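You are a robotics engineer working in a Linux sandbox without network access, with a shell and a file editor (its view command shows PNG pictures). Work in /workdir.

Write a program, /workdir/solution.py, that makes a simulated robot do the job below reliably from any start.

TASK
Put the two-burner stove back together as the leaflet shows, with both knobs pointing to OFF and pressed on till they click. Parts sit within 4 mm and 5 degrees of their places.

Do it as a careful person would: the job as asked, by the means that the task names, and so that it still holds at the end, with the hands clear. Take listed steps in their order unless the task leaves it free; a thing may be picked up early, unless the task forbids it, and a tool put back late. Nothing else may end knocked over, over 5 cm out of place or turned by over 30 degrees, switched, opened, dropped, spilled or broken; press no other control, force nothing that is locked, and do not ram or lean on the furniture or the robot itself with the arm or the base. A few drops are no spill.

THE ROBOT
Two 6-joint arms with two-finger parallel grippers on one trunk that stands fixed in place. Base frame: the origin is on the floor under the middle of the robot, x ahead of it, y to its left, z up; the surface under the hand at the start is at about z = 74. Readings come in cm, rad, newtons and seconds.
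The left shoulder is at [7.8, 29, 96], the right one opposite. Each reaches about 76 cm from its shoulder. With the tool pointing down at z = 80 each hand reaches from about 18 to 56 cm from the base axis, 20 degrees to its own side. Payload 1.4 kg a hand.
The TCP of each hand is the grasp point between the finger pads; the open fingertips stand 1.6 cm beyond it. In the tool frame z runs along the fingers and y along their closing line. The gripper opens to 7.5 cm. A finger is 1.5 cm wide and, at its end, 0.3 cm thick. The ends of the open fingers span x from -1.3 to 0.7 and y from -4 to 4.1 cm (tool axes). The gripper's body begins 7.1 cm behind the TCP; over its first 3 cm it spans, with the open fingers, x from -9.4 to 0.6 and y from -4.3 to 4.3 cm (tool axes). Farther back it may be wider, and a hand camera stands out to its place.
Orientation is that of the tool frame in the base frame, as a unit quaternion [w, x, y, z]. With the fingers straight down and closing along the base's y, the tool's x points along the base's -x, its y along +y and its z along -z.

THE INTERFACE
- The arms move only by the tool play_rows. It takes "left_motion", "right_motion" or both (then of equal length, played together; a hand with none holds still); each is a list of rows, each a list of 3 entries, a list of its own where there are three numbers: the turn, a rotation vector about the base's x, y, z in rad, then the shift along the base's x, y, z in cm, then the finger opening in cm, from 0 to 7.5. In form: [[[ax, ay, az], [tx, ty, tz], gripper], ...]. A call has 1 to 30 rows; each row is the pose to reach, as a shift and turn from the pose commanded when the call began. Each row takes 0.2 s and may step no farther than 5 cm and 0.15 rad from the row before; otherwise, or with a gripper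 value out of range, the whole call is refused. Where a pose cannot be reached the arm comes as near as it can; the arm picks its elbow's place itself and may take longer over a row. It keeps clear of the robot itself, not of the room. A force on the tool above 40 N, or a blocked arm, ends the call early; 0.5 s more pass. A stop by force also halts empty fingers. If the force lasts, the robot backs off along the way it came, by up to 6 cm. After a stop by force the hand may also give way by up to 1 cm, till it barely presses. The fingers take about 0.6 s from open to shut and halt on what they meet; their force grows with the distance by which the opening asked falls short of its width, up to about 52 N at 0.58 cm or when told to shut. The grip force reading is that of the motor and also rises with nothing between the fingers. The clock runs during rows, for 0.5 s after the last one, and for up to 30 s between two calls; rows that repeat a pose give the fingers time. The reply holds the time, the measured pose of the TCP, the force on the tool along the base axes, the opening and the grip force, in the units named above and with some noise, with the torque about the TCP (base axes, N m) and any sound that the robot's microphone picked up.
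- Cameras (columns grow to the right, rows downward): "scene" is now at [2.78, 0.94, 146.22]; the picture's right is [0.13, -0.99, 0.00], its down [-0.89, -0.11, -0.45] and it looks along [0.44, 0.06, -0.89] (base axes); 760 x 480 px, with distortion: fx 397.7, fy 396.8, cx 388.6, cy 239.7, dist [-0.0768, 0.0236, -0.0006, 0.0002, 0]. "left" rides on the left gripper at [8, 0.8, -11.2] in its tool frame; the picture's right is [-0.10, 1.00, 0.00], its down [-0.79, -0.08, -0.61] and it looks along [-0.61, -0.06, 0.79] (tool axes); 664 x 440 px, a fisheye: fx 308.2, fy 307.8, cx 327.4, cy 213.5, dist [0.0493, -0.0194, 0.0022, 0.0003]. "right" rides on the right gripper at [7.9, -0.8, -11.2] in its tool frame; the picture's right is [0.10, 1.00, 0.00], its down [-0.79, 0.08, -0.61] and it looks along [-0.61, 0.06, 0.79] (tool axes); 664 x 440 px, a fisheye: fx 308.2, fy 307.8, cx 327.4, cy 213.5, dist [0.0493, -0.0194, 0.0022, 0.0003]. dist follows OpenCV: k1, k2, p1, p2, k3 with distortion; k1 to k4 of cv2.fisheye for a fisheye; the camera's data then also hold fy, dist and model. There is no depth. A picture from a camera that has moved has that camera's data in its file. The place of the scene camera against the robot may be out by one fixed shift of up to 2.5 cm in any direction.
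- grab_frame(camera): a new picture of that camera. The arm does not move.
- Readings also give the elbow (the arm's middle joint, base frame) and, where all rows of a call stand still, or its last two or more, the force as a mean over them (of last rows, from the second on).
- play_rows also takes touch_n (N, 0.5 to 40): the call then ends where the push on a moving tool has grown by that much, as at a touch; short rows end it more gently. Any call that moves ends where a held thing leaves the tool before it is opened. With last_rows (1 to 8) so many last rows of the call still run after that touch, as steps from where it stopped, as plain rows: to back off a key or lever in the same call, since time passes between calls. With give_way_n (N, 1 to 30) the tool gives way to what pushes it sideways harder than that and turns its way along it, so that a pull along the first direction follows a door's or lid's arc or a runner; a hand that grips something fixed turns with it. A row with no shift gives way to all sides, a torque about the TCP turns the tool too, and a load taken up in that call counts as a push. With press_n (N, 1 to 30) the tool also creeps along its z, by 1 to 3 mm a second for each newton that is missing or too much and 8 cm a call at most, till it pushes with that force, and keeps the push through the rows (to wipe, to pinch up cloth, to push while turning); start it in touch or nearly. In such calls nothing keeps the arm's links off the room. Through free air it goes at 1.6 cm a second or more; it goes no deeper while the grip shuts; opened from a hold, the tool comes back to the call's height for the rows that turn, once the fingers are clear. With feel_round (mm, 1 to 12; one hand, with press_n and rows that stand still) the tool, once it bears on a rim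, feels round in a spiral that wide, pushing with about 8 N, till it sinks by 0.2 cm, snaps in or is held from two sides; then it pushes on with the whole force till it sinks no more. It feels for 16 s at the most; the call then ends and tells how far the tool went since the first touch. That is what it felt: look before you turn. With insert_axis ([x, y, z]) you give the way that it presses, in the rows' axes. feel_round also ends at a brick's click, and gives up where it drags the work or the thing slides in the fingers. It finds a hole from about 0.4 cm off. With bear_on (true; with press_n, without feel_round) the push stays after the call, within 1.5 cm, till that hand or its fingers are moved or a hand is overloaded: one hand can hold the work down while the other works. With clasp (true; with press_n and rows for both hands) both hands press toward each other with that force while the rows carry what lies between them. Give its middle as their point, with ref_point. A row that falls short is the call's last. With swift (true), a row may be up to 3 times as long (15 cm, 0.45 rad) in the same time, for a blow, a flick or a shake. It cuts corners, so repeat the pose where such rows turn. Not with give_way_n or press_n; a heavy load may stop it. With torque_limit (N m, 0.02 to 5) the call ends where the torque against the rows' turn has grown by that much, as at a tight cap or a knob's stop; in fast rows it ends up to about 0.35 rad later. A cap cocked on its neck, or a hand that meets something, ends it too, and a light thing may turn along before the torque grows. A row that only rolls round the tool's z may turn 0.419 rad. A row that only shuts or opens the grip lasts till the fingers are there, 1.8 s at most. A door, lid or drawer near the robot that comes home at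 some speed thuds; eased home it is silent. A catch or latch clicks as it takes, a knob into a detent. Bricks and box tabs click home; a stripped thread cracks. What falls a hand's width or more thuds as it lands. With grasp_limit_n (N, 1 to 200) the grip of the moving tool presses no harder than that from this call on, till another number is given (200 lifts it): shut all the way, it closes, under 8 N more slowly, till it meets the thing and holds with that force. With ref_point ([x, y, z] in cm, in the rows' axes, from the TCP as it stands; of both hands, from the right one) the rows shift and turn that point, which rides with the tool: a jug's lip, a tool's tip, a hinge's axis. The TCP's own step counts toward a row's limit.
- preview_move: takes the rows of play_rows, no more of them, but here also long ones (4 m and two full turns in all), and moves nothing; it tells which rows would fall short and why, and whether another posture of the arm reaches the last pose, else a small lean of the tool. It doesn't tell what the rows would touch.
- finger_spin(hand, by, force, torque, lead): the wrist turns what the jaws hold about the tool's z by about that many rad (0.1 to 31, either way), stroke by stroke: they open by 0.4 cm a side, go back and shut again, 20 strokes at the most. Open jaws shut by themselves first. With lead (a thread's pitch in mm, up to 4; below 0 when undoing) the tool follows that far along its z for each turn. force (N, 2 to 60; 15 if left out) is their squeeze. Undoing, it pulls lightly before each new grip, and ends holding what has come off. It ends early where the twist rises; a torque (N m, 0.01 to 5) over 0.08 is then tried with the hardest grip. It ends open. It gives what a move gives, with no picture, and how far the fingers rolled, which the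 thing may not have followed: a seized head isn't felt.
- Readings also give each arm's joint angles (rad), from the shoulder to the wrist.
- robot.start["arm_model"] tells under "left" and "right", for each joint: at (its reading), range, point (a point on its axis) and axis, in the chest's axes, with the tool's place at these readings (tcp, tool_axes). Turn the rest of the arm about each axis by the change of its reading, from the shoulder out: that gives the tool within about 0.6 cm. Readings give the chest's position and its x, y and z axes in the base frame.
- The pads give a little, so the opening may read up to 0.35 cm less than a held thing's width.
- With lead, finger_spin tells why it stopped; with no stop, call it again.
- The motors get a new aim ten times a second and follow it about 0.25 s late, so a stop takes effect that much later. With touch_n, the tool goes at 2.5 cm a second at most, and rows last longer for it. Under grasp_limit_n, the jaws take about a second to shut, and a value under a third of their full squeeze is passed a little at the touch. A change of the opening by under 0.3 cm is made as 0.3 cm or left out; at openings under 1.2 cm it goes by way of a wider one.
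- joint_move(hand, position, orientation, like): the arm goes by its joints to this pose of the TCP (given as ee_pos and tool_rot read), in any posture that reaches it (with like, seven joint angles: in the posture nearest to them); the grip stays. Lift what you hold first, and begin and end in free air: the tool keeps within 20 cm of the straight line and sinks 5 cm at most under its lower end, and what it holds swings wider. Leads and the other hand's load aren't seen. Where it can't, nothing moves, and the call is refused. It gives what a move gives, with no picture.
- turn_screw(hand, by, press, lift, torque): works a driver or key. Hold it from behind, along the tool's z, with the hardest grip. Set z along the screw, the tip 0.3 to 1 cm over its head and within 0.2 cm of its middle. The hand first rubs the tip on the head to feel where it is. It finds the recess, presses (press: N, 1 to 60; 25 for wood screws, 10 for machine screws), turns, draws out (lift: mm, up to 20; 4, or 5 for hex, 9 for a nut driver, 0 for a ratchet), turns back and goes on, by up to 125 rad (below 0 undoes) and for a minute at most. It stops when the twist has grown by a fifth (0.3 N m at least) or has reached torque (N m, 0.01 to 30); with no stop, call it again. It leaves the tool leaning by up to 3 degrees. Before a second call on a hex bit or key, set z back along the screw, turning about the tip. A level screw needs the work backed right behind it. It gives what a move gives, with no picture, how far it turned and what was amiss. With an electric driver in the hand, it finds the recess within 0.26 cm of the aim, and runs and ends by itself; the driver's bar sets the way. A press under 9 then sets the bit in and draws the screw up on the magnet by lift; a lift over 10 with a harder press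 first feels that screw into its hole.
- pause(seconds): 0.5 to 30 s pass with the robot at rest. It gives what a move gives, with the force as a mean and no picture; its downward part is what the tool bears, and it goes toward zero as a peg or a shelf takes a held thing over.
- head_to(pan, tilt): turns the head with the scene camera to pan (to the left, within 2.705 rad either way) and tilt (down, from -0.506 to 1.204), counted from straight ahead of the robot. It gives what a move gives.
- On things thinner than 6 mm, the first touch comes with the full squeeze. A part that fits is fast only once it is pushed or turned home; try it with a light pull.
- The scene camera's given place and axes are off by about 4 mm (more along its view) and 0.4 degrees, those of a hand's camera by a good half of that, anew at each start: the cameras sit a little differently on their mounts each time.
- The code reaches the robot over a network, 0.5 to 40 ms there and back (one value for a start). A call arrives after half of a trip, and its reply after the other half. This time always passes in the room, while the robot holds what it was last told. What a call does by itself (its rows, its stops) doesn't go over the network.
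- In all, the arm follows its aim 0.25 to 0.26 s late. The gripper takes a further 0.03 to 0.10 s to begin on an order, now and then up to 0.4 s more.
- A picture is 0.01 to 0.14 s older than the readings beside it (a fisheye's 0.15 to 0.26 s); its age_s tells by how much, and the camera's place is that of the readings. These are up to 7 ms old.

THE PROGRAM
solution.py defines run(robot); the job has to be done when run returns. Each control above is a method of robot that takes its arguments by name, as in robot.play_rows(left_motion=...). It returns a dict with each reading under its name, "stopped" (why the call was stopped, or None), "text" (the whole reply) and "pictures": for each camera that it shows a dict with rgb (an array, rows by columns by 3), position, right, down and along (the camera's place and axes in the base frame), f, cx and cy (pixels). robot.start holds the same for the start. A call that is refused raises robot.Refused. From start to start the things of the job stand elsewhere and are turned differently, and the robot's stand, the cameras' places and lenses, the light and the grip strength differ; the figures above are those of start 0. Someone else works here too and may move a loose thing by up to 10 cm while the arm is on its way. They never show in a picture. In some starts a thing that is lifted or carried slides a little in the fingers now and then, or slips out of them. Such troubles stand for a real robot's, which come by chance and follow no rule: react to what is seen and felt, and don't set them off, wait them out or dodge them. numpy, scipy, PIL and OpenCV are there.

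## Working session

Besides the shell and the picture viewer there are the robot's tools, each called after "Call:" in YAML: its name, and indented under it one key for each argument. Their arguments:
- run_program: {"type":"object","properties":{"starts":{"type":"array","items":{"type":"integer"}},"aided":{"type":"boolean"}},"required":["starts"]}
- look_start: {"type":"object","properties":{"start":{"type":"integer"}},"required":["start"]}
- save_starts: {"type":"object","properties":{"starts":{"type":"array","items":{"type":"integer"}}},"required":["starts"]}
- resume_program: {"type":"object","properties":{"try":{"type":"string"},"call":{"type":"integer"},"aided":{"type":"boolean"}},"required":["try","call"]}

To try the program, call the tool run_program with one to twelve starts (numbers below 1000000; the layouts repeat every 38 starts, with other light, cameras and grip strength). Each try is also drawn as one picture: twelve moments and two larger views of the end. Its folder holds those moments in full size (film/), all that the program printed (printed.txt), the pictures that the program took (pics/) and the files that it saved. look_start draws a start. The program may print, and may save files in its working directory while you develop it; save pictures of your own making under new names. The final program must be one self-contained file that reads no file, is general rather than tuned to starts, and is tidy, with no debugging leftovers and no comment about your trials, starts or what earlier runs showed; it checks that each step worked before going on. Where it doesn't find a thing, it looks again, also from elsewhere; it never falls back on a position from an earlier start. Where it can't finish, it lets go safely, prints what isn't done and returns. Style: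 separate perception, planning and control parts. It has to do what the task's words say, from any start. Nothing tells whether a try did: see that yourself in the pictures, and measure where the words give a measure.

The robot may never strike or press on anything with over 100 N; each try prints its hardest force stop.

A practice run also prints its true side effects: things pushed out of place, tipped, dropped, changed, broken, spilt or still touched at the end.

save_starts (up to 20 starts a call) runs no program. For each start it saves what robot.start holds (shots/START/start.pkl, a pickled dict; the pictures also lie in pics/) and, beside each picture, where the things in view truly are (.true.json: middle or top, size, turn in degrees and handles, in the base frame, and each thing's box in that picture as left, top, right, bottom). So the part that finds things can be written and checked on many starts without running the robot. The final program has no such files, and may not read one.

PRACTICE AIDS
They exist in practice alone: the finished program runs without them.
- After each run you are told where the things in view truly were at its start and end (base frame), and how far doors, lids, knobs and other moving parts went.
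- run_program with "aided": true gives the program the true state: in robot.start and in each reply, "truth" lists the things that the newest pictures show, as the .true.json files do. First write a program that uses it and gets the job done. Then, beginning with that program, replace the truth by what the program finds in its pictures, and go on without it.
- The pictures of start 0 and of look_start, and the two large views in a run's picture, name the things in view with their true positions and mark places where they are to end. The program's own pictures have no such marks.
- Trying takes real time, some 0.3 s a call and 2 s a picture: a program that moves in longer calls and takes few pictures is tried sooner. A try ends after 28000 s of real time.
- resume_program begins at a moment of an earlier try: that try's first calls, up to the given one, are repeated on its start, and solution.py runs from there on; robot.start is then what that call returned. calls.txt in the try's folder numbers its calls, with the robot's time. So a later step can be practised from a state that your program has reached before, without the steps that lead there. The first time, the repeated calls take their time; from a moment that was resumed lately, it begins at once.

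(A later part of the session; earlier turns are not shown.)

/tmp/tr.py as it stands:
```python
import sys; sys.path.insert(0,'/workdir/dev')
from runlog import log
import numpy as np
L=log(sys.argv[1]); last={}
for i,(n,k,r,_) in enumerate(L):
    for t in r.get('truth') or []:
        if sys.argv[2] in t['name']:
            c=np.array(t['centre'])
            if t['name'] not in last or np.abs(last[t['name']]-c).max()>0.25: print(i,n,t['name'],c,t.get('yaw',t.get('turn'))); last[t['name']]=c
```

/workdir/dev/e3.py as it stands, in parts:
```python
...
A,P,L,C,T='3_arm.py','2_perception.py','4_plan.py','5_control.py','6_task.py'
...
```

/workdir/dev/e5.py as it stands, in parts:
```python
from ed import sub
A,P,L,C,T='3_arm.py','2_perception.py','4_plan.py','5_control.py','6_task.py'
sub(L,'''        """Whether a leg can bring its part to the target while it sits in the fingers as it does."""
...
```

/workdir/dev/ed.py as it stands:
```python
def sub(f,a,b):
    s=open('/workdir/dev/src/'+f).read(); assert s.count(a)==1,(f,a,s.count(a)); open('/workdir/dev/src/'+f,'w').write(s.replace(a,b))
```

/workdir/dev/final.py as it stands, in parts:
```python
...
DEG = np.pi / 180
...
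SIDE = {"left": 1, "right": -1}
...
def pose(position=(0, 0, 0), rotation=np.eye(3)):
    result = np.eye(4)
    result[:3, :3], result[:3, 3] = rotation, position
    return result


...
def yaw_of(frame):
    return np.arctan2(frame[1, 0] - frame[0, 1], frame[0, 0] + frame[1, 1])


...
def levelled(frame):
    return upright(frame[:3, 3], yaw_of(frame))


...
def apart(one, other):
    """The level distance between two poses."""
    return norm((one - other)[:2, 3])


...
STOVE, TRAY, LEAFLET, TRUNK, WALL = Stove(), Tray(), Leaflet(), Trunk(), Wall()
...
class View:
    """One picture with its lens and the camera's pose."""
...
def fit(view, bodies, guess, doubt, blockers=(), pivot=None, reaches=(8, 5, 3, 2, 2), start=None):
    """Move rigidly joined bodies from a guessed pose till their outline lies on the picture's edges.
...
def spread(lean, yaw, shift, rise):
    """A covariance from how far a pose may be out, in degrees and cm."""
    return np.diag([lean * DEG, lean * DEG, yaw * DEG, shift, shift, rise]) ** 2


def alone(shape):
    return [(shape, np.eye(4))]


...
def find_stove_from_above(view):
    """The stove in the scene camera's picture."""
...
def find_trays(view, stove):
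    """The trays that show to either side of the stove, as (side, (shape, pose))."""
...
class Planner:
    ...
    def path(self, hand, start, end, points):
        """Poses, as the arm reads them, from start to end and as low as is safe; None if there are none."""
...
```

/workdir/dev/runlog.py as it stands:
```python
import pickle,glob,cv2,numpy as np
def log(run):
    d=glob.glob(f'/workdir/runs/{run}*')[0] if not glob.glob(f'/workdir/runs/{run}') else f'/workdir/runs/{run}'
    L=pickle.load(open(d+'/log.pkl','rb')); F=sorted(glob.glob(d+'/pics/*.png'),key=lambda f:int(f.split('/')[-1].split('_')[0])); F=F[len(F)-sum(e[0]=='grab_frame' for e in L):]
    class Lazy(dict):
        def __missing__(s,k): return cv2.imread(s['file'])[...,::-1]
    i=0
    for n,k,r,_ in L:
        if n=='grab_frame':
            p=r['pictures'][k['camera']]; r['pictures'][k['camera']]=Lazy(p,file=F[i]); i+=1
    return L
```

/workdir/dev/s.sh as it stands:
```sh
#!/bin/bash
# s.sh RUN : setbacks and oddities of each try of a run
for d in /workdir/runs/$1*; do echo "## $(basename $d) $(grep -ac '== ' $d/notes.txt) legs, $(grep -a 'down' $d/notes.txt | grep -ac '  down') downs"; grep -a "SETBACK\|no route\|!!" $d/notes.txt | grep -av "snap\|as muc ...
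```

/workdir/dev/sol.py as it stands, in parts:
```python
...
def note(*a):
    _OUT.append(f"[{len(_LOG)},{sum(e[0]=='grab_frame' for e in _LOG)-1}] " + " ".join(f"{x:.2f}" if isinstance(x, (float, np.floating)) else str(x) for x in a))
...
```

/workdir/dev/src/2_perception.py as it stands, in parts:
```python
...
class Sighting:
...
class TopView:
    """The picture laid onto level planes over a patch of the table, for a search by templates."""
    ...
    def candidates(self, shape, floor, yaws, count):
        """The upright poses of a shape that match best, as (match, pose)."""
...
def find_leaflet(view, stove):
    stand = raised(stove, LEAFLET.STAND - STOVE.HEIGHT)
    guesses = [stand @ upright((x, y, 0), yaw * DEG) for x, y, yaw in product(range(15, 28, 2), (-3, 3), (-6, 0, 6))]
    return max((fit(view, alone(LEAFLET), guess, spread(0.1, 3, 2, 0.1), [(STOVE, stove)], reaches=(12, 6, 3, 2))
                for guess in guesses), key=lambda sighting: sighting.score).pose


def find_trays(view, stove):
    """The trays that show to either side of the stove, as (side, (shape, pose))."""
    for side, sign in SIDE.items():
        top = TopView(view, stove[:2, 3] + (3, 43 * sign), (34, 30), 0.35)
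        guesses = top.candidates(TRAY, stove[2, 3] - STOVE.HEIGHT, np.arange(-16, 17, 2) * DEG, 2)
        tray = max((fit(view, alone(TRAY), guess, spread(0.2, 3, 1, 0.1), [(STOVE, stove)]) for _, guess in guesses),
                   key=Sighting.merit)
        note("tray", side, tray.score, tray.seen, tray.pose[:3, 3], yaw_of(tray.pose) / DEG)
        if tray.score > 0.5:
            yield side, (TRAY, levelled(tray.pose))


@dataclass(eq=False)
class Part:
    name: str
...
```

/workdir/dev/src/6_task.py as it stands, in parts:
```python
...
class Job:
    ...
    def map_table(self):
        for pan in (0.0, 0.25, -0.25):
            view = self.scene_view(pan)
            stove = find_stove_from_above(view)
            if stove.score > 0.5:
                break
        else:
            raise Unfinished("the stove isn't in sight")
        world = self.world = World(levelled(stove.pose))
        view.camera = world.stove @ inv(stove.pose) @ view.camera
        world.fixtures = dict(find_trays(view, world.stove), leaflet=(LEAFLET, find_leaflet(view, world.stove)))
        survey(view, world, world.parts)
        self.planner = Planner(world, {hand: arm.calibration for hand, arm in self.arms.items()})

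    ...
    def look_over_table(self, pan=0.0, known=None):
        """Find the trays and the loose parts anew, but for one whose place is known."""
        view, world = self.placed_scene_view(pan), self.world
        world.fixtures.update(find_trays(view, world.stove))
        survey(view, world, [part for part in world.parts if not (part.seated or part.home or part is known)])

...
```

```bash
cd /workdir/dev; cat > /tmp/t.py <<'E'
import sys; sys.path.insert(0,'/workdir/dev')
import glob,os,numpy as np,cv2
from runlog import log
import final as m
from final import *
from multiprocessing import Pool
cv2.setNumThreads(1); np.set_printoptions(precision=1,suppress=True)
def one(run):
    L=log(run); pan=0; first=None; out=[]; seen=set()
    for i,(n,k,r,_) in enumerate(L):
        if n=='head_to': pan=k['pan']
        if n=='grab_frame' and k['camera']=='scene':
            if first is not None and (pan,i//100) in seen: continue
            seen.add((pan,i//100))
            v=View(r['pictures']['scene'])
            if first is None:
                s=find_stove_from_above(v); stove=levelled(s.pose); v.camera=stove@inv(s.pose)@v.camera; first=dict(find_trays(v,stove)); continue
            s=fit(v,alone(STOVE),stove,spread(.4,.4,.5,.5)); v.camera=stove@inv(s.pose)@v.camera
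            t=dict(find_trays(v,stove))
            out.append(f"{i}:pan{pan} "+' '.join(f"{sd[0]}:{apart(t[sd][1],first[sd][1]):.1f}/{abs(yaw_of(t[sd][1])-yaw_of(first[sd][1]))/DEG:.0f}" if sd in t and sd in first else sd[0]+':-' for sd in SIDE))
    print(run,len(first),' | '.join(out),flush=True)
runs=[os.path.basename(d) for b in ('033','035') for d in sorted(glob.glob(f'/workdir/runs/{b}_start*'))]
with Pool(2) as P: P.map(one,runs,1)
E
export OMP_NUM_THREADS=1 OPENBLAS_NUM_THREADS=1; timeout 550 python /tmp/t.py
```

```text
033_start153 2 120:pan0.0 l:0.0/0 r:0.0/0 | 471:pan0.0 l:0.1/0 r:0.1/0
033_start115 2 120:pan0.0 l:0.0/0 r:0.0/0 | 460:pan0.0 l:0.2/0 r:0.3/0
033_start155 2 475:pan0.0 l:0.3/0 r:0.4/1
033_start156 2 119:pan0.0 l:0.0/0 r:0.0/0 | 135:pan0.5 l:0.0/0 r:0.6/0 | 137:pan-0.5 l:0.1/0 r:0.1/0
033_start157 2 434:pan0.0 l:0.1/0 r:0.1/0
033_start159 2 389:pan0.0 l:4.1/0 r:0.2/0 | 457:pan0.0 l:0.1/0 r:0.1/0
033_start161 2 405:pan0.0 l:0.1/0 r:0.2/0
033_start162 2 166:pan0.0 l:0.0/0 r:0.0/0 | 444:pan0.0 l:0.2/0 r:0.3/0
033_start163 2 163:pan0.0 l:0.2/0 r:0.0/0 | 539:pan0.0 l:0.1/0 r:0.2/0
033_start165 2 424:pan0.0 l:0.2/0 r:0.5/0
033_start167 2 480:pan0.0 l:0.3/0 r:0.5/0
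033_start169 2 417:pan0.0 l:0.2/0 r:0.4/0
035_start170 2 264:pan0.0 l:0.1/0 r:0.1/0 | 443:pan0.0 l:0.1/0 r:0.1/0
035_start207 2 283:pan0.0 l:0.1/0 r:0.4/0 | 470:pan0.0 l:0.2/0 r:0.3/0
035_start208 2 262:pan0.0 l:0.1/0 r:0.4/0 | 456:pan0.0 l:0.3/0 r:0.3/0
035_start209 2 458:pan0.0 l:0.1/0 r:0.1/0
035_start210 2 
035_start211 2 283:pan0.0 l:0.0/0 r:0.0/0 | 506:pan0.0 l:0.1/0 r:0.1/0
035_start212 2 453:pan0.0 l:0.2/0 r:0.2/0
035_start213 2 461:pan0.0 l:0.3/0 r:0.4/0
035_start214 2 110:pan0.0 l:0.0/0 r:0.0/0
035_start228 2 414:pan0.0 l:0.1/0 r:0.1/0
035_start215 2 169:pan0.0 l:6.7/11 r:0.1/0 | 383:pan0.0 l:6.5/11 r:0.1/0 | 516:pan0.0 l:6.8/11 r:0.2/0
035_start229 2 438:pan0.0 l:0.2/0 r:0.2/0
```

```bash
cd /workdir/dev; cat > /tmp/e.py <<'E'
from ed import sub
s=open('src/2_perception.py').read()
sub('2_perception.py',s[s.index('def find_trays('):s.index('@dataclass(eq=False)\nclass Part:')],'''def find_trays(view, world):
    """Note the trays that show to either side of the stove among the world's fixtures."""
    stove = world.stove
    for side, sign in SIDE.items():
        top = TopView(view, stove[:2, 3] + (3, 43 * sign), (34, 30), 0.35)
        found = top.candidates(TRAY, stove[2, 3] - STOVE.HEIGHT, np.arange(-16, 17, 2) * DEG, 3)
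        guesses = [guess for _, guess in found + [last for name, last in world.fixtures.items() if name == side]]
        tray = max((fit(view, alone(TRAY), guess, spread(0.2, 3, 1, 0.1), [(STOVE, stove)]) for guess in guesses),
                   key=Sighting.merit)
        note("tray", side, tray.score, tray.seen, tray.pose[:3, 3], yaw_of(tray.pose) / DEG)
        if tray.score > 0.5:
            world.fixtures[side] = TRAY, levelled(tray.pose)


''')
sub('6_task.py','''        world.fixtures = dict(find_trays(view, world.stove), leaflet=(LEAFLET, find_leaflet(view, world.stove)))
''','''        world.fixtures["leaflet"] = LEAFLET, find_leaflet(view, world.stove)
        find_trays(view, world)
''')
sub('6_task.py','        world.fixtures.update(find_trays(view, world.stove))\n','        find_trays(view, world)\n')
E
PYTHONPATH=. python /tmp/e.py; ./final.sh; ./build.sh; awk 'length>120' final.py
sed -i 's/first=dict(find_trays(v,stove)); continue/w=World(stove); find_trays(v,w); first=dict(w.fixtures); continue/; s/t=dict(find_trays(v,stove))/find_trays(v,w); t=w.fixtures/' /tmp/t.py; sed -i "s/^runs=.*/runs=['033_start159','035_start215','033_start156','035_start207']/" /tmp/t.py; export OMP_NUM_THREADS=1 OPENBLAS_NUM_THREADS=1; python /tmp/t.py; python /tmp/tr.py 033_start159 tray
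```

```text
2012 final.py
033_start159 2 389:pan0.0 l:0.1/0 r:0.2/0 | 457:pan0.0 l:0.1/0 r:0.1/0
035_start215 2 169:pan0.0 l:6.7/11 r:0.1/0 | 383:pan0.0 l:6.5/11 r:0.2/0 | 516:pan0.0 l:6.8/11 r:0.3/0
033_start156 2 119:pan0.0 l:0.1/0 r:0.1/0 | 135:pan0.5 l:0.1/0 r:0.6/0 | 137:pan-0.5 l:0.3/0 r:0.1/0
035_start207 2 283:pan0.0 l:0.1/0 r:0.4/0 | 470:pan0.0 l:0.2/0 r:0.3/0
0 play_rows blue stove tray [ 48.  -30.5  74.6] -90.0
0 play_rows green stove tray [48.  54.5 74.6] -90.0
```

Call:
run_program:
  starts: [210,214,231,232,233,234,235,236,237,238,239,244]
  aided: true

```text
start 210: the program ran to its end; ended at 736 s after 444 calls; force stops 0; side effects: none; picture: runs/036_start210/film.png
truly, at the start (base frame, cm): two-burner stove middle [39.5, 12.0, 77.7], turned -90.0 degrees; drip pan middle [32.7, 61.7, 75.0], turned -87.0 degrees; large burner cup middle [56.8, -20.2, 75.4], turned -8.0 degrees; large flame ring middle [47.7, 46.6, 75.2], turned -87.0 degrees; large burner cap middle [38.8, -19.4, 75.0], turned -42.0 degrees; pan support middle [51.5, 62.5, 77.0], turned -87.0 degrees; drip pan middle [30.3, -33.9, 75.0], turned 94.0 degrees; small burner cup middle [55.5, 43.0, 75.4], turned 12.0 degrees; small flame ring middle [48.1, -22.4, 75.2], turned -130.0 degrees; small burner cap middle [38.7, 50.6, 75.0], turned -82.0 degrees; pan support middle [51.7, -37.3, 77.0], turned -92.0 degrees; stove knob middle [29.3, 45.6, 75.5], turned -52.0 degrees; stove knob middle [29.7, -19.1, 75.5], turned -81.0 degrees; green stove tray middle [42.8, 56.7, 74.6], turned -87.0 degrees; blue stove tray middle [42.9, -31.7, 74.6], turned -92.0 degrees; stove leaflet middle [69.5, 15.1, 87.3], turned -95.0 degrees
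truly, at the end (base frame, cm): two-burner stove middle [39.5, 12.0, 77.7], turned -90.0 degrees; drip pan middle [41.8, 24.1, 80.8], turned -163.0 degrees; large burner cup middle [41.8, 24.1, 81.5], turned 36.0 degrees; large flame ring middle [41.8, 23.9, 82.7], turned -117.0 degrees; large burner cap middle [41.7, 23.9, 83.6], turned -12.0 degrees; pan support middle [41.9, 24.0, 82.8], turned -90.0 degrees; drip pan middle [41.9, 0.0, 80.8], turned 113.0 degrees; small burner cup middle [41.8, 0.0, 81.5], turned -19.0 degrees; small flame ring middle [41.7, 0.0, 82.7], turned -100.0 degrees; small burner cap middle [41.7, 0.0, 83.6], turned -142.0 degrees; pan support middle [41.9, 0.0, 82.8], turned -90.0 degrees; stove knob middle [28.3, 17.0, 81.5], turned -90.0 degrees; stove knob middle [28.3, 7.0, 81.5], turned -90.0 degrees; green stove tray middle [42.8, 56.7, 74.6], turned -87.0 degrees; blue stove tray middle [42.9, -31.6, 74.6], turned -92.0 degrees

start 214: the program ran to its end; ended at 819 s after 480 calls; force stops 0; side effects: none; picture: runs/036_start214/film.png
truly, at the start (base frame, cm): two-burner stove middle [38.1, -8.7, 77.7], turned -90.0 degrees; drip pan middle [35.9, 43.7, 75.0], turned -98.0 degrees; large burner cup middle [58.7, -37.6, 75.4], turned -8.0 degrees; large flame ring middle [46.6, 23.7, 75.2], turned 93.0 degrees; large burner cap middle [38.9, -42.4, 75.0], turned 165.0 degrees; pan support middle [54.4, 40.7, 77.0], turned -98.0 degrees; drip pan middle [33.0, -56.6, 75.0], turned -91.0 degrees; small burner cup middle [58.9, 22.1, 75.4], turned -173.0 degrees; small flame ring middle [47.4, -41.0, 75.2], turned -91.0 degrees; small burner cap middle [38.2, 29.4, 75.0], turned -142.0 degrees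; pan support middle [51.8, -56.8, 77.0], turned -91.0 degrees; stove knob middle [26.5, 25.7, 75.5], turned 137.0 degrees; stove knob middle [28.1, -39.6, 75.5], turned -179.0 degrees; blue stove tray middle [42.8, -51.3, 74.6], turned -91.0 degrees; green stove tray middle [44.8, 36.8, 74.6], turned -98.0 degrees
truly, at the end (base frame, cm): two-burner stove middle [38.1, -8.7, 77.7], turned -90.0 degrees; drip pan middle [40.5, 3.1, 80.8], turned -135.0 degrees; large burner cup middle [40.4, 3.3, 81.5], turned 52.0 degrees; large flame ring middle [40.4, 3.3, 82.7], turned -15.0 degrees; large burner cap middle [40.4, 3.3, 83.6], turned -135.0 degrees; pan support middle [40.4, 3.2, 82.8], turned -90.0 degrees; drip pan middle [40.4, -20.5, 80.8], turned -46.0 degrees; small burner cup middle [40.4, -20.8, 81.5], turned 126.0 degrees; small flame ring middle [40.3, -20.7, 82.7], turned -81.0 degrees; small burner cap middle [40.3, -20.8, 83.6], turned 157.0 degrees; pan support middle [40.4, -20.7, 82.8], turned -90.0 degrees; stove knob middle [26.9, -3.6, 81.5], turned -90.0 degrees; stove knob middle [26.9, -13.6, 81.5], turned -90.0 degrees; blue stove tray middle [42.9, -51.3, 74.6], turned -91.0 degrees; green stove tray middle [44.8, 36.8, 74.6], turned -98.0 degrees; roti cloth middle [45.6, 63.1, 75.3], its own corners [[38.0, 63.6, 74.1], [45.6, 67.8, 74.1], [58.2, 68.2, 74.1], [46.9, 58.0, 74.1]], 30% lying open

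start 231: the program ran to its end; ended at 827 s after 490 calls; force stops 0; side effects: none; picture: runs/036_start231/film.png
truly, at the start (base frame, cm): two-burner stove middle [42.8, -7.8, 77.7], turned -88.0 degrees; drip pan middle [32.5, 42.4, 75.0], turned 76.0 degrees; large burner cup middle [57.5, -39.2, 75.4], turned -41.0 degrees; large flame ring middle [49.2, 22.4, 75.3], turned 72.0 degrees; large burner cap middle [37.6, -41.7, 75.0], turned 151.0 degrees; pan support middle [52.2, 40.6, 77.0], turned -90.0 degrees; drip pan middle [32.1, -55.9, 75.0], turned -168.0 degrees; small burner cup middle [59.3, 25.2, 75.4], turned -120.0 degrees; small flame ring middle [47.4, -40.1, 75.2], turned -90.0 degrees; small burner cap middle [35.6, 22.1, 75.0], turned 3.0 degrees; pan support middle [52.0, -55.8, 77.0], turned -90.0 degrees; stove knob middle [29.2, 29.2, 75.5], turned 116.0 degrees; stove knob middle [27.3, -39.8, 75.5], turned 153.0 degrees; green stove tray middle [43.2, 35.3, 74.6], turned -90.0 degrees; roti cloth middle [45.6, 63.1, 75.3], its own corners [[38.0, 63.6, 74.1], [45.6, 67.8, 74.1], [58.2, 68.2, 74.1], [46.9, 58.0, 74.1]], 30% lying open; blue stove tray middle [43.0, -50.5, 74.6], turned -90.0 degrees
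truly, at the end (base frame, cm): two-burner stove middle [42.8, -7.8, 77.7], turned -88.0 degrees; drip pan middle [44.7, 4.4, 80.8], turned 4.0 degrees; large burner cup middle [44.8, 4.3, 81.5], turned 37.0 degrees; large flame ring middle [44.7, 4.3, 82.7], turned 134.0 degrees; large burner cap middle [44.7, 4.2, 83.6], turned -147.0 degrees; pan support middle [44.8, 4.2, 82.8], turned -88.0 degrees; drip pan middle [45.3, -19.8, 80.8], turned -106.0 degrees; small burner cup middle [45.4, -19.8, 81.5], turned 169.0 degrees; small flame ring middle [45.3, -19.7, 82.7], turned -73.0 degrees; small burner cap middle [45.3, -19.8, 83.6], turned 22.0 degrees; pan support middle [45.4, -19.7, 82.8], turned -88.0 degrees; stove knob middle [31.4, -3.2, 81.5], turned -89.0 degrees; stove knob middle [31.7, -13.2, 81.5], turned -88.0 degrees; blue stove tray middle [43.0, -50.5, 74.6], turned -90.0 degrees; green stove tray middle [43.2, 35.3, 74.6], turned -90.0 degrees; roti cloth middle [45.6, 63.1, 75.3], its own corners [[38.0, 63.6, 74.1], [45.6, 67.8, 74.1], [58.2, 68.2, 74.1], [46.9, 58.0, 74.1]], 30% lying open

start 232: the program ran to its end; ended at 1458 s after 496 calls; force stops 0; side effects: none; picture: runs/036_start232/film.png
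truly, at the start (base frame, cm): two-burner stove middle [44.5, -3.0, 77.7], turned -90.0 degrees; drip pan middle [36.9, 46.1, 75.0], turned -88.0 degrees; large burner cup middle [74.8, -33.4, 75.0], turned 131.0 degrees; large flame ring middle [50.2, 29.8, 75.2], turned -24.0 degrees; large burner cap middle [43.2, -35.1, 75.0], turned -90.0 degrees; pan support middle [55.7, 46.4, 77.0], turned -88.0 degrees; drip pan middle [35.3, -53.5, 75.0], turned 57.0 degrees; small burner cup middle [62.5, 33.4, 75.4], turned -15.0 degrees; small flame ring middle [52.2, -31.5, 75.3], turned -33.0 degrees; small burner cap middle [39.8, 34.7, 75.0], turned -92.0 degrees; pan support middle [57.0, -50.8, 77.0], turned -90.0 degrees; stove knob middle [32.6, 32.5, 75.5], turned 32.0 degrees; stove knob middle [36.3, -36.2, 75.5], turned 71.0 degrees; green stove tray middle [46.9, 40.9, 74.6], turned -88.0 degrees; blue stove tray middle [48.0, -45.5, 74.6], turned -90.0 degrees; roti cloth middle [50.6, 68.1, 75.3], its own corners [[43.0, 68.6, 74.1], [50.6, 72.8, 74.1], [63.2, 73.2, 74.1], [51.9, 63.0, 74.1]], 30% lying open
truly, at the end (base frame, cm): two-burner stove middle [44.5, -3.0, 77.7], turned -90.0 degrees; drip pan middle [46.9, 9.1, 80.8], turned -162.0 degrees; large burner cup middle [46.9, 9.1, 81.5], turned 153.0 degrees; large flame ring middle [46.8, 9.1, 82.7], turned -99.0 degrees; large burner cap middle [46.8, 9.2, 83.6], turned -78.0 degrees; pan support middle [55.7, 46.4, 77.0], turned -88.0 degrees; drip pan middle [46.9, -15.1, 80.8], turned 102.0 degrees; small burner cup middle [46.9, -15.1, 81.5], turned -75.0 degrees; small flame ring middle [46.9, -15.0, 82.7], turned 72.0 degrees; small burner cap middle [40.2, 34.7, 75.0], turned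 -87.0 degrees; pan support middle [57.0, -50.8, 77.0], turned -90.0 degrees; stove knob middle [32.6, 32.5, 75.5], turned 32.0 degrees; stove knob middle [36.3, -36.2, 75.5], turned 71.0 degrees; green stove tray middle [46.9, 40.9, 74.6], turned -88.0 degrees; blue stove tray middle [48.0, -45.5, 74.6], turned -90.0 degrees
Stopped: the small burner cap can't be brought to its place. Not in place: small burner cap, left pan support, right pan support, left knob, right knob

start 233: the program ran to its end; ended at 1612 s after 684 calls; force stops 0; side effects: none; picture: runs/036_start233/film.png
truly, at the start (base frame, cm): two-burner stove middle [45.3, 7.9, 77.7], turned -91.0 degrees; drip pan middle [40.1, 57.5, 75.0], turned -92.0 degrees; large burner cup middle [65.3, -23.0, 75.4], turned 17.0 degrees; large flame ring middle [53.8, 41.2, 75.2], turned -92.0 degrees; large burner cap middle [44.9, -24.7, 75.0], turned -88.0 degrees; pan support middle [58.9, 56.7, 77.0], turned -92.0 degrees; drip pan middle [37.2, -40.0, 75.0], turned -94.0 degrees; small burner cup middle [64.1, 43.8, 75.4], turned 11.0 degrees; small flame ring middle [52.4, -25.0, 75.2], turned -94.0 degrees; small burner cap middle [42.4, 46.0, 75.0], turned 90.0 degrees; pan support middle [56.0, -41.0, 77.0], turned -94.0 degrees; stove knob middle [33.2, 43.4, 75.5], turned -91.0 degrees; stove knob middle [35.2, -28.6, 75.5], turned -113.0 degrees; blue stove tray middle [47.4, -35.1, 74.6], turned -94.0 degrees; green stove tray middle [49.7, 51.7, 74.6], turned -92.0 degrees
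truly, at the end (base frame, cm): two-burner stove middle [45.3, 7.9, 77.7], turned -91.0 degrees; drip pan middle [47.6, 19.9, 80.8], turned -138.0 degrees; large burner cup middle [47.7, 19.8, 81.5], turned 90.0 degrees; large flame ring middle [47.6, 19.9, 82.7], turned -137.0 degrees; large burner cap middle [47.7, 19.9, 83.6], turned -15.0 degrees; pan support middle [47.7, 19.8, 82.8], turned 179.0 degrees; drip pan middle [47.4, -4.2, 80.8], turned -49.0 degrees; small burner cup middle [47.5, -4.2, 81.5], turned -65.0 degrees; small flame ring middle [47.4, -4.2, 82.7], turned -64.0 degrees; small burner cap middle [47.4, -4.1, 83.6], turned 29.0 degrees; pan support middle [47.5, -4.1, 82.8], turned -91.0 degrees; stove knob middle [34.1, 13.0, 81.5], turned -91.0 degrees; stove knob middle [34.0, 3.0, 81.5], turned -91.0 degrees; blue stove tray middle [47.4, -35.1, 74.6], turned -94.0 degrees

start 234: the program ran to its end; ended at 832 s after 478 calls; force stops 0; side effects: none; picture: runs/036_start234/film.png
truly, at the start (base frame, cm): two-burner stove middle [48.0, -8.3, 77.7], turned -89.0 degrees; drip pan middle [38.8, 40.6, 75.0], turned -92.0 degrees; large burner cup middle [64.5, -39.9, 75.4], turned 88.0 degrees; large flame ring middle [52.5, 24.2, 75.2], turned -92.0 degrees; large burner cap middle [39.1, -39.9, 75.0], turned 134.0 degrees; pan support middle [57.6, 39.8, 77.0], turned -92.0 degrees; drip pan middle [36.3, -57.6, 75.0], turned -91.0 degrees; small burner cup middle [60.3, 21.4, 75.4], turned 85.0 degrees; small flame ring middle [55.9, -41.9, 75.2], turned -81.0 degrees; small burner cap middle [43.9, 26.5, 75.0], turned -156.0 degrees; pan support middle [53.4, -57.3, 77.0], turned -1.0 degrees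; stove knob middle [34.4, 21.9, 75.5], turned 104.0 degrees; stove knob middle [30.0, -42.6, 75.5], turned -52.0 degrees; green stove tray middle [48.5, 34.8, 74.6], turned -92.0 degrees; roti cloth middle [50.6, 63.1, 75.3], its own corners [[43.0, 63.6, 74.1], [50.6, 67.8, 74.1], [63.2, 68.2, 74.1], [51.9, 58.0, 74.1]], 30% lying open; blue stove tray middle [46.3, -52.3, 74.6], turned -91.0 degrees
truly, at the end (base frame, cm): two-burner stove middle [48.0, -8.3, 77.7], turned -89.0 degrees; drip pan middle [50.2, 3.8, 80.8], turned -136.0 degrees; large burner cup middle [50.0, 3.7, 81.5], turned 179.0 degrees; large flame ring middle [50.0, 3.6, 82.7], turned -91.0 degrees; large burner cap middle [50.0, 3.6, 83.6], turned -121.0 degrees; pan support middle [50.1, 3.6, 82.8], turned -89.0 degrees; drip pan middle [50.5, -20.3, 80.8], turned -32.0 degrees; small burner cup middle [50.5, -20.2, 81.5], turned 72.0 degrees; small flame ring middle [50.4, -20.2, 82.7], turned -50.0 degrees; small burner cap middle [50.4, -20.2, 83.6], turned 130.0 degrees; pan support middle [50.6, -20.4, 82.8], turned 1.0 degrees; stove knob middle [36.7, -3.5, 81.5], turned -90.0 degrees; stove knob middle [36.9, -13.5, 81.5], turned -89.0 degrees; blue stove tray middle [46.2, -52.3, 74.6], turned -91.0 degrees; green stove tray middle [48.5, 34.8, 74.6], turned -92.0 degrees

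start 235: the program ran to its end; ended at 739 s after 440 calls; force stops 0; side effects: none; picture: runs/036_start235/film.png
truly, at the start (base frame, cm): two-burner stove middle [41.1, 11.6, 77.7], turned -89.0 degrees; drip pan middle [37.2, 63.7, 75.0], turned 10.0 degrees; large burner cup middle [59.6, -23.1, 75.4], turned 0.0 degrees; large flame ring middle [52.4, 44.1, 75.2], turned -90.0 degrees; large burner cap middle [43.2, -20.1, 75.0], turned -90.0 degrees; pan support middle [57.0, 59.8, 77.0], turned -90.0 degrees; drip pan middle [38.2, -36.0, 75.0], turned -90.0 degrees; small burner cup middle [60.9, 40.5, 75.4], turned -15.0 degrees; small flame ring middle [51.7, -18.6, 75.2], turned 134.0 degrees; small burner cap middle [42.5, 46.8, 75.0], turned -156.0 degrees; pan support middle [57.0, -35.8, 77.0], turned -90.0 degrees; stove knob middle [31.8, 46.2, 75.5], turned -136.0 degrees; stove knob middle [34.0, -23.1, 75.5], turned -103.0 degrees; blue stove tray middle [48.0, -30.5, 74.6], turned -90.0 degrees; green stove tray middle [48.0, 54.5, 74.6], turned -90.0 degrees; stove leaflet middle [74.4, 11.0, 87.3], turned -88.0 degrees
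truly, at the end (base frame, cm): two-burner stove middle [41.1, 11.6, 77.7], turned -89.0 degrees; drip pan middle [43.3, 23.7, 80.8], turned -49.0 degrees; large burner cup middle [43.2, 23.7, 81.5], turned 32.0 degrees; large flame ring middle [43.1, 23.8, 82.7], turned -134.0 degrees; large burner cap middle [43.1, 23.8, 83.6], turned -13.0 degrees; pan support middle [43.2, 23.7, 82.8], turned -89.0 degrees; drip pan middle [43.7, -0.2, 80.8], turned -14.0 degrees; small burner cup middle [43.6, -0.3, 81.5], turned -59.0 degrees; small flame ring middle [43.5, -0.2, 82.7], turned 107.0 degrees; small burner cap middle [43.6, -0.2, 83.6], turned 130.0 degrees; pan support middle [43.7, -0.2, 82.8], turned -89.0 degrees; stove knob middle [29.8, 16.5, 81.5], turned -89.0 degrees; stove knob middle [30.0, 6.5, 81.5], turned -89.0 degrees; green stove tray middle [48.0, 54.5, 74.6], turned -90.0 degrees; blue stove tray middle [48.0, -30.5, 74.6], turned -90.0 degrees

start 236: the program ran to its end; ended at 861 s after 490 calls; force stops 0; side effects: none; picture: runs/036_start236/film.png
truly, at the start (base frame, cm): two-burner stove middle [49.7, 11.7, 77.7], turned -90.0 degrees; drip pan middle [42.0, 60.4, 75.0], turned -86.0 degrees; large burner cup middle [70.7, -17.1, 75.4], turned 161.0 degrees; large flame ring middle [58.8, 45.7, 75.2], turned 77.0 degrees; large burner cap middle [48.2, -20.1, 75.0], turned -89.0 degrees; pan support middle [60.7, 61.5, 77.0], turned -86.0 degrees; drip pan middle [40.6, -35.6, 75.1], turned 140.0 degrees; small burner cup middle [68.9, 42.5, 75.4], turned -62.0 degrees; small flame ring middle [58.9, -16.9, 75.2], turned -59.0 degrees; small burner cap middle [48.8, 47.5, 75.0], turned 26.0 degrees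; pan support middle [62.4, -35.4, 77.0], turned -89.0 degrees; stove knob middle [38.2, 47.7, 75.5], turned 37.0 degrees; stove knob middle [35.7, -19.7, 75.5], turned -91.0 degrees; blue stove tray middle [53.2, -30.4, 74.6], turned -89.0 degrees
truly, at the end (base frame, cm): two-burner stove middle [49.7, 11.7, 77.7], turned -90.0 degrees; drip pan middle [52.1, 23.7, 80.8], turned -131.0 degrees; large burner cup middle [52.0, 23.6, 81.5], turned -79.0 degrees; large flame ring middle [51.9, 23.6, 82.7], turned 47.0 degrees; large burner cap middle [52.0, 23.7, 83.6], turned -44.0 degrees; pan support middle [52.1, 23.7, 82.8], turned -90.0 degrees; drip pan middle [51.7, -0.4, 80.8], turned 124.0 degrees; small burner cup middle [51.9, -0.2, 81.5], turned -93.0 degrees; small flame ring middle [52.0, -0.2, 82.7], turned -105.0 degrees; small burner cap middle [51.9, -0.2, 83.6], turned -35.0 degrees; pan support middle [52.0, -0.3, 82.8], turned -90.0 degrees; stove knob middle [38.5, 16.8, 81.5], turned -90.0 degrees; stove knob middle [38.4, 6.8, 81.5], turned -90.0 degrees

start 237: the program ran to its end; ended at 709 s after 429 calls; force stops 0; side effects: none; picture: runs/036_start237/film.png
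truly, at the start (base frame, cm): two-burner stove middle [39.9, 1.0, 77.7], turned -90.0 degrees; drip pan middle [31.5, 52.9, 75.0], turned 71.0 degrees; large burner cup middle [53.4, -31.5, 75.4], turned -63.0 degrees; large flame ring middle [48.0, 35.2, 75.2], turned -88.0 degrees; large burner cap middle [33.2, -30.5, 75.0], turned -104.0 degrees; pan support middle [52.1, 51.0, 77.0], turned -88.0 degrees; drip pan middle [32.1, -45.1, 75.0], turned -70.0 degrees; small burner cup middle [55.7, 35.4, 75.4], turned -148.0 degrees; small flame ring middle [65.3, -29.9, 74.8], turned -131.0 degrees; small burner cap middle [37.4, 37.3, 75.0], turned -80.0 degrees; pan support middle [52.0, -45.8, 77.0], turned -90.0 degrees; stove knob middle [28.2, 32.9, 75.5], turned 29.0 degrees; stove knob middle [26.1, -28.6, 75.5], turned -96.0 degrees; blue stove tray middle [43.0, -40.5, 74.6], turned -90.0 degrees; green stove tray middle [43.3, 45.4, 74.6], turned -88.0 degrees; stove leaflet middle [69.8, 0.7, 87.3], turned -88.0 degrees
truly, at the end (base frame, cm): two-burner stove middle [39.9, 1.0, 77.7], turned -90.0 degrees; drip pan middle [42.3, 13.1, 80.8], turned 12.0 degrees; large burner cup middle [42.2, 13.0, 81.5], turned -4.0 degrees; large flame ring middle [42.1, 12.9, 82.7], turned -151.0 degrees; large burner cap middle [42.1, 12.8, 83.6], turned -89.0 degrees; pan support middle [42.4, 12.9, 82.8], turned -90.0 degrees; drip pan middle [42.0, -11.0, 80.8], turned -27.0 degrees; small burner cup middle [42.2, -11.0, 81.5], turned 167.0 degrees; small flame ring middle [42.2, -10.9, 82.7], turned -101.0 degrees; small burner cap middle [42.3, -11.0, 83.6], turned -125.0 degrees; pan support middle [42.1, -11.1, 82.8], turned -90.0 degrees; stove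 knob middle [28.7, 6.0, 81.5], turned -90.0 degrees; stove knob middle [28.6, -4.0, 81.5], turned -91.0 degrees; blue stove tray middle [43.0, -40.4, 74.6], turned -90.0 degrees; green stove tray middle [43.3, 45.4, 74.6], turned -88.0 degrees

start 238: the program ran to its end; ended at 742 s after 436 calls; force stops 0; side effects: none; picture: runs/036_start238/film.png
truly, at the start (base frame, cm): two-burner stove middle [38.4, 13.4, 77.7], turned -90.0 degrees; drip pan middle [26.0, 62.3, 75.0], turned -89.0 degrees; large burner cup middle [49.0, -22.1, 75.4], turned 43.0 degrees; large flame ring middle [43.6, 46.6, 75.2], turned -91.0 degrees; large burner cap middle [36.9, -20.4, 75.0], turned 93.0 degrees; pan support middle [45.1, 61.7, 77.0], turned -88.0 degrees; drip pan middle [29.3, -38.4, 75.0], turned 3.0 degrees; small burner cup middle [50.3, 46.2, 75.4], turned -88.0 degrees; small flame ring middle [59.1, -19.2, 75.1], turned -166.0 degrees; small burner cap middle [34.9, 48.0, 75.0], turned 4.0 degrees; pan support middle [46.7, -36.2, 77.0], turned -91.0 degrees; stove knob middle [22.7, 45.0, 75.5], turned -53.0 degrees; stove knob middle [29.9, -24.5, 75.5], turned -81.0 degrees; blue stove tray middle [37.8, -30.7, 74.6], turned -91.0 degrees; stove leaflet middle [64.5, 12.0, 87.3], turned -90.0 degrees; green stove tray middle [36.3, 56.0, 74.6], turned -88.0 degrees
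truly, at the end (base frame, cm): two-burner stove middle [38.4, 13.4, 77.7], turned -90.0 degrees; drip pan middle [40.7, 25.4, 80.8], turned -164.0 degrees; large burner cup middle [40.6, 25.4, 81.5], turned 122.0 degrees; large flame ring middle [40.5, 25.4, 82.7], turned -136.0 degrees; large burner cap middle [40.4, 25.4, 83.6], turned 123.0 degrees; pan support middle [40.7, 25.3, 82.8], turned -90.0 degrees; drip pan middle [40.9, 1.2, 80.8], turned 153.0 degrees; small burner cup middle [40.7, 1.3, 81.5], turned -147.0 degrees; small flame ring middle [40.7, 1.3, 82.7], turned -122.0 degrees; small burner cap middle [40.7, 1.3, 83.6], turned -71.0 degrees; pan support middle [40.9, 1.3, 82.8], turned -89.0 degrees; stove knob middle [27.2, 18.3, 81.5], turned -89.0 degrees; stove knob middle [27.2, 8.3, 81.5], turned -90.0 degrees; green stove tray middle [36.3, 56.0, 74.6], turned -88.0 degrees; blue stove tray middle [37.8, -30.7, 74.6], turned -91.0 degrees

start 239: the program ran to its end; ended at 736 s after 443 calls; force stops 0; side effects: none; picture: runs/036_start239/film.png
truly, at the start (base frame, cm): two-burner stove middle [45.0, 6.1, 77.7], turned -91.0 degrees; drip pan middle [38.3, 56.5, 75.0], turned -90.0 degrees; large burner cup middle [68.9, -21.9, 75.1], turned -15.0 degrees; large flame ring middle [52.6, 40.7, 75.2], turned -90.0 degrees; large burner cap middle [43.2, -25.1, 75.0], turned -90.0 degrees; pan support middle [57.1, 56.4, 77.0], turned -90.0 degrees; drip pan middle [36.5, -44.5, 75.0], turned 156.0 degrees; small burner cup middle [62.1, 43.1, 75.4], turned -18.0 degrees; small flame ring middle [54.3, -22.5, 75.2], turned -162.0 degrees; small burner cap middle [41.5, 42.6, 75.0], turned -66.0 degrees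; pan support middle [57.0, -40.8, 77.0], turned -90.0 degrees; stove knob middle [34.2, 40.6, 75.5], turned -55.0 degrees; stove knob middle [35.5, -28.8, 75.5], turned 16.0 degrees; blue stove tray middle [48.0, -35.5, 74.6], turned -90.0 degrees
truly, at the end (base frame, cm): two-burner stove middle [45.0, 6.1, 77.7], turned -91.0 degrees; drip pan middle [47.5, 17.9, 80.8], turned -136.0 degrees; large burner cup middle [47.6, 18.0, 81.5], turned 43.0 degrees; large flame ring middle [47.5, 18.0, 82.7], turned -136.0 degrees; large burner cap middle [47.5, 18.0, 83.6], turned -3.0 degrees; pan support middle [47.6, 18.0, 82.8], turned -91.0 degrees; drip pan middle [47.1, -6.1, 80.8], turned -129.0 degrees; small burner cup middle [47.1, -6.0, 81.5], turned -79.0 degrees; small flame ring middle [47.1, -6.0, 82.7], turned 152.0 degrees; small burner cap middle [47.1, -6.0, 83.6], turned -128.0 degrees; pan support middle [47.1, -5.9, 82.8], turned -91.0 degrees; stove knob middle [33.9, 11.3, 81.5], turned -91.0 degrees; stove knob middle [33.7, 1.3, 81.5], turned -92.0 degrees; green stove tray middle [48.2, 51.0, 74.6], turned -90.0 degrees

start 244: the program ran to its end; ended at 521 s after 166 calls; force stops 0; side effects: none; picture: runs/036_start244/film.png
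truly, at the start (base frame, cm): two-burner stove middle [49.5, -3.0, 77.7], turned -90.0 degrees; drip pan middle [46.5, 48.3, 75.0], turned -93.0 degrees; large burner cup middle [76.5, -30.7, 75.0], turned 168.0 degrees; large flame ring middle [58.3, 27.7, 75.3], turned -59.0 degrees; large burner cap middle [53.8, -34.7, 75.0], turned -158.0 degrees; pan support middle [63.5, 45.5, 77.0], turned -95.0 degrees; drip pan middle [43.3, -52.1, 75.0], turned -91.0 degrees; small burner cup middle [68.0, 31.1, 75.4], turned 30.0 degrees; small flame ring middle [75.6, -38.6, 74.8], turned -104.0 degrees; small burner cap middle [48.5, 31.0, 75.0], turned -95.0 degrees; pan support middle [62.1, -52.2, 77.0], turned -91.0 degrees; stove knob middle [39.4, 28.6, 75.5], turned -7.0 degrees; stove knob middle [37.4, -39.5, 75.5], turned -86.0 degrees; green stove tray middle [54.1, 40.9, 74.6], turned -95.0 degrees; blue stove tray middle [53.2, -46.7, 74.6], turned -91.0 degrees; roti cloth middle [55.6, 68.1, 75.3], its own corners [[48.0, 68.6, 74.1], [55.6, 72.8, 74.1], [68.2, 73.2, 74.1], [56.9, 63.0, 74.1]], 30% lying open
truly, at the end (base frame, cm): two-burner stove middle [49.5, -3.0, 77.7], turned -90.0 degrees; drip pan middle [51.8, 9.0, 80.8], turned -157.0 degrees; large burner cup middle [83.7, -30.7, 75.0], turned 69.0 degrees; large flame ring middle [58.3, 27.7, 75.3], turned -59.0 degrees; large burner cap middle [53.8, -34.7, 75.0], turned -158.0 degrees; pan support middle [63.5, 45.5, 77.0], turned -95.0 degrees; drip pan middle [51.9, -15.1, 80.8], turned -45.0 degrees; small burner cup middle [68.0, 31.1, 75.4], turned 30.0 degrees; small flame ring middle [75.6, -38.6, 74.8], turned -104.0 degrees; small burner cap middle [48.5, 31.0, 75.0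], turned -95.0 degrees; pan support middle [62.1, -52.2, 77.0], turned -91.0 degrees; stove knob middle [39.4, 28.6, 75.5], turned -7.0 degrees; stove knob middle [37.4, -39.5, 75.5], turned -86.0 degrees
Stopped: the large burner cup can't be brought to its place. Not in place: large burner cup, small burner cup, large flame ring, small flame ring, large burner cap, small burner cap, left pan support, right pan support, left knob, right knob
```

```bash
cd /workdir/dev; cp -r src src_v11; ./s.sh 036 | cut -c1-150 | head -80; grep -v "survey\|candidate\|tray" ../runs/036_start244/notes.txt | cut -c1-150 | awk -F'[][,]' '$2>=92 && $2<=135'
```

```text
## 036_start210 16 legs, 12 downs
## 036_start214 16 legs, 12 downs
[44,11]    !! play_rows stopped in row 15 (left hand): the held thing left the tool []
[44,11] SETBACK stopped in row 15 (left hand): the held thing left the tool; the commanded pose  0.00
[54,13] SETBACK it isn't where it was 1.39
## 036_start231 15 legs, 12 downs
## 036_start232 30 legs, 7 downs
[118,29] SETBACK it doesn't sit in the fingers as it should 0.54
[286,70]    !! play_rows  ["left hand out of reach, approached as far as the arm can: row 2 (row 2: the arm can't take that pose from this posture; sh
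[286,70] SETBACK out of reach 4.81
[302,72] SETBACK something holds the hand up 6.59
[312,74] SETBACK something holds the hand up 6.59
[322,76] SETBACK something holds the hand up 6.59
[333,78] SETBACK something holds the hand up 6.59
[343,80] SETBACK something holds the hand up 6.59
## 036_start233 30 legs, 13 downs
[328,83] SETBACK it isn't where it was 7.49
[340,86] no route for large burner cap [50.31 22.   81.02]
[364,93] SETBACK it isn't where it was 7.49
[377,96] no route for large burner cap [47.26 17.83 81.35]
[387,99] SETBACK it isn't where it was 7.49
[406,104] SETBACK it isn't where it was 7.49
[458,120] SETBACK it isn't where it was 7.49
[550,144]    !! play_rows stopped in row 3 (left hand): the held thing left the tool []
## 036_start234 16 legs, 12 downs
## 036_start235 14 legs, 12 downs
## 036_start236 17 legs, 12 downs
## 036_start237 13 legs, 12 downs
## 036_start238 15 legs, 12 downs
[364,88] SETBACK it isn't where it was 2.77
## 036_start239 16 legs, 12 downs
## 036_start244 3 legs, 2 downs
[103,25] SETBACK the fingers have missed it 0.00
[110,26] no route for large burner cup [ 84.08 -29.39  74.56]
[113,27] no route for large burner cup [ 84.95 -29.69  74.01]
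[116,28] no route for large burner cup [ 85.04 -29.97  73.93]
[119,29] no route for large burner cup [ 85.27 -29.97  73.92]
[122,30] no route for large burner cup [ 85.24 -29.95  74.03]
[125,31] no route for large burner cup [ 85.22 -29.89  74.  ]
[128,32] no route for large burner cup [ 85.22 -29.83  73.94]
[93,23]   stove [-0.08  0.1  -0.09  0.03 -0.04 -0.14] 0.64 0.27
[93,23]   follow Pan [-0.03 -0.1  -0.    0.14 -0.07 -0.01] 0.59 0.86
[93,23]   seat right drip pan [-0.03 -0.1  -0.    0.14 -0.07 -0.01]
[93,23] == large burner cup right rest cost 11.35 tilt 45.00 w 1.18 1.50 yaws -0.02 104.88
[96,24]   seen [ 0.    0.   -0.    0.6  -0.74 -0.55]
[100,25]   follow Socket [-0.1   0.49 -0.    0.05  0.35  0.  ] 0.71 0.91
[100,25]   seen [ 0.    0.    0.    0.65 -0.39 -0.55]
[102,25]   at it [-0.01 -0.2   0.11 -0.01  0.1   0.01]
[103,25]   grip width 0.00 1.18
[103,25] SETBACK the fingers have missed it 0.00
[110,26]       T large burner cup [83.7, -30.7, 75.0] 0
[110,26] scene 0.00 0.70 [ 0.09  0.49 -0.01 -0.01  0.01 -0.03]
[110,26] no route for large burner cup [ 84.08 -29.39  74.56]
[113,27] no route for large burner cup [ 84.95 -29.69  74.01]
[116,28] no route for large burner cup [ 85.04 -29.97  73.93]
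[119,29] no route for large burner cup [ 85.27 -29.97  73.92]
[122,30] no route for large burner cup [ 85.24 -29.95  74.03]
[125,31] no route for large burner cup [ 85.22 -29.89  74.  ]
[128,32] no route for large burner cup [ 85.22 -29.83  73.94]
[131,33] no route for large burner cup [ 85.2  -29.81  73.89]
[134,34] no route for large burner cup [ 85.17 -29.78  74.01]
```

```bash
cd /workdir/dev; grep -v "survey\|candidate\|tray\|scene" ../runs/036_start232/notes.txt | cut -c1-150 | awk '/== small burner cap/{f=1} f' | head -75
```

```text
[267,66] == small burner cap left final cost 6.23 tilt 36.00 w 5.00 0.00 yaws 15.00 -44.94
[272,67]   seen [ 0.    0.    0.    0.08  0.15 -0.33]
[275,68]   follow Cap [-0.07  1.08  0.14  0.11 -0.04 -0.09] 0.70 1.00
[275,68]   seen [ 0.    0.    0.    0.19  0.11 -0.42]
[277,68]   at it [ 0.14  0.27 -0.01 -0.12  0.03 -0.02]
[278,68]   grip width 4.83 5.00
[281,69]       T small burner cap [39.8, 34.7, 77.8] 0
[281,69]   follow Cap [-0.28  0.54 -0.02  0.04 -0.01  0.03] 0.76 0.64
[281,69]   in hand [-0.28  0.54 -0.03  0.04 -0.    0.03]
[285,70]       T small burner cap [45.5, -13.7, 90.6] 3
[285,70]   follow Cap [-2.71 -2.65 -0.08 -0.03 -0.   -0.03] 0.82 0.66
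[285,70]   stove [-0.02 -0.03 -0.09 -0.04  0.04 -0.13] 0.74 0.37
[286,70]    !! play_rows  ["left hand out of reach, approached as far as the arm can: row 2 (row 2: the arm can't take that pose from this posture; sh
[286,70] SETBACK out of reach 4.81
[298,71]       T small burner cap [40.2, 34.7, 75.0] 0
[298,71] == small burner cap left rest cost 1.01 tilt 0.00 w 5.00 0.00 yaws 15.00 -29.94
[301,72]   seen [ 0.    0.   -0.    0.2  -0.07  0.39]
[302,72] SETBACK something holds the hand up 6.59
[308,73] == small burner cap left rest cost 1.13 tilt 0.00 w 5.00 0.00 yaws 45.00 0.06
[311,74]   seen [ 0.    0.   -0.    0.04 -0.05 -0.03]
[312,74] SETBACK something holds the hand up 6.59
[318,75] == small burner cap left rest cost 1.16 tilt 0.00 w 5.00 0.00 yaws -15.00 -59.94
[321,76]   seen [ 0.    0.   -0.   -0.05  0.12  0.01]
[322,76] SETBACK something holds the hand up 6.59
[328,77] == small burner cap left rest cost 1.39 tilt 15.00 w 5.00 0.00 yaws -0.00 -29.94
[331,78]   seen [ 0.    0.   -0.    0.02 -0.09 -0.11]
[333,78] SETBACK something holds the hand up 6.59
[339,79] == small burner cap left rest cost 1.46 tilt 15.00 w 5.00 0.00 yaws 30.00 -59.94
[342,80]   seen [ 0.    0.   -0.   -0.03  0.03  0.02]
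[343,80] SETBACK something holds the hand up 6.59
[349,81] == small burner cap left rest cost 1.73 tilt 15.00 w 5.00 0.00 yaws -30.00 0.06
[352,82]   seen [ 0.    0.   -0.   -0.   -0.1   0.03]
[353,82] SETBACK something holds the hand up 6.59
[360,83] == small burner cap left rest cost 1.53 tilt 0.00 w 5.00 0.00 yaws -45.00 30.06
[363,84]   seen [ 0.    0.   -0.    0.01  0.08  0.05]
[364,84] SETBACK something holds the hand up 6.59
[371,85] == small burner cap left rest cost 1.57 tilt 15.00 w 5.00 0.00 yaws 60.00 -14.94
[374,86]   seen [ 0.    0.   -0.    0.04  0.02 -0.14]
[375,86] SETBACK something holds the hand up 6.59
[381,87] == small burner cap left rest cost 1.60 tilt 0.00 w 5.00 0.00 yaws 75.00 -89.94
[384,88]   seen [ 0.    0.   -0.    0.01 -0.09  0.13]
[385,88] SETBACK something holds the hand up 6.59
[391,89] == small burner cap left rest cost 1.91 tilt 15.00 w 5.00 0.00 yaws -60.00 -44.94
[394,90]   seen [ 0.    0.   -0.   -0.03  0.01 -0.01]
[395,90] SETBACK something holds the hand up 6.59
[402,91] == small burner cap left rest cost 2.25 tilt 27.00 w 5.00 0.00 yaws -15.00 -44.94
[405,92]   seen [ 0.    0.   -0.   -0.01 -0.   -0.14]
[406,92] SETBACK something holds the hand up 6.59
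[413,93] == small burner cap left rest cost 2.27 tilt 27.00 w 5.00 0.00 yaws 45.00 -44.94
[416,94]   seen [ 0.    0.   -0.   -0.01  0.07 -0.05]
[417,94] SETBACK something holds the hand up 6.59
[423,95] == small burner cap left rest cost 2.08 tilt 15.00 w 5.00 0.00 yaws 90.00 15.06
[426,96]   seen [ 0.    0.   -0.    0.04  0.05  0.08]
[427,96] SETBACK something holds the hand up 6.59
[433,97] == small burner cap left rest cost 1.66 tilt 0.00 w 5.00 0.00 yaws -75.00 -14.94
[437,98]   seen [ 0.    0.    0.   -0.05 -0.03  0.17]
[438,98] SETBACK something holds the hand up 6.59
[445,99] == small burner cap left rest cost 1.72 tilt 0.00 w 5.00 0.00 yaws 105.00 -44.94
[448,100]   seen [ 0.    0.   -0.    0.11 -0.11 -0.06]
[449,100] SETBACK something holds the hand up 6.59
[455,101] == small burner cap left rest cost 2.57 tilt 27.00 w 5.00 0.00 yaws -45.00 -14.94
[458,102]   seen [ 0.    0.   -0.   -0.05 -0.   -0.07]
[459,102] SETBACK something holds the hand up 6.59
[466,103] == small burner cap left rest cost 2.64 tilt 27.00 w 5.00 0.00 yaws 75.00 -74.94
[469,104]   seen [ 0.    0.    0.   -0.01  0.13 -0.08]
[470,104] SETBACK something holds the hand up 6.59
[476,105] == small burner cap left rest cost 2.73 tilt 12.00 w 5.00 0.00 yaws 60.00 45.06
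[479,106]   seen [ 0.    0.   -0.   -0.02 -0.11  0.25]
[480,106] SETBACK something holds the hand up 6.59
[486,107] == small burner cap left rest cost 2.85 tilt 12.00 w 5.00 0.00 yaws 30.00 -104.94
[489,108]   seen [ 0.    0.   -0.   -0.02  0.04  0.01]
[490,108] SETBACK something holds the hand up 6.59
[496,109] cpu 693.75
```

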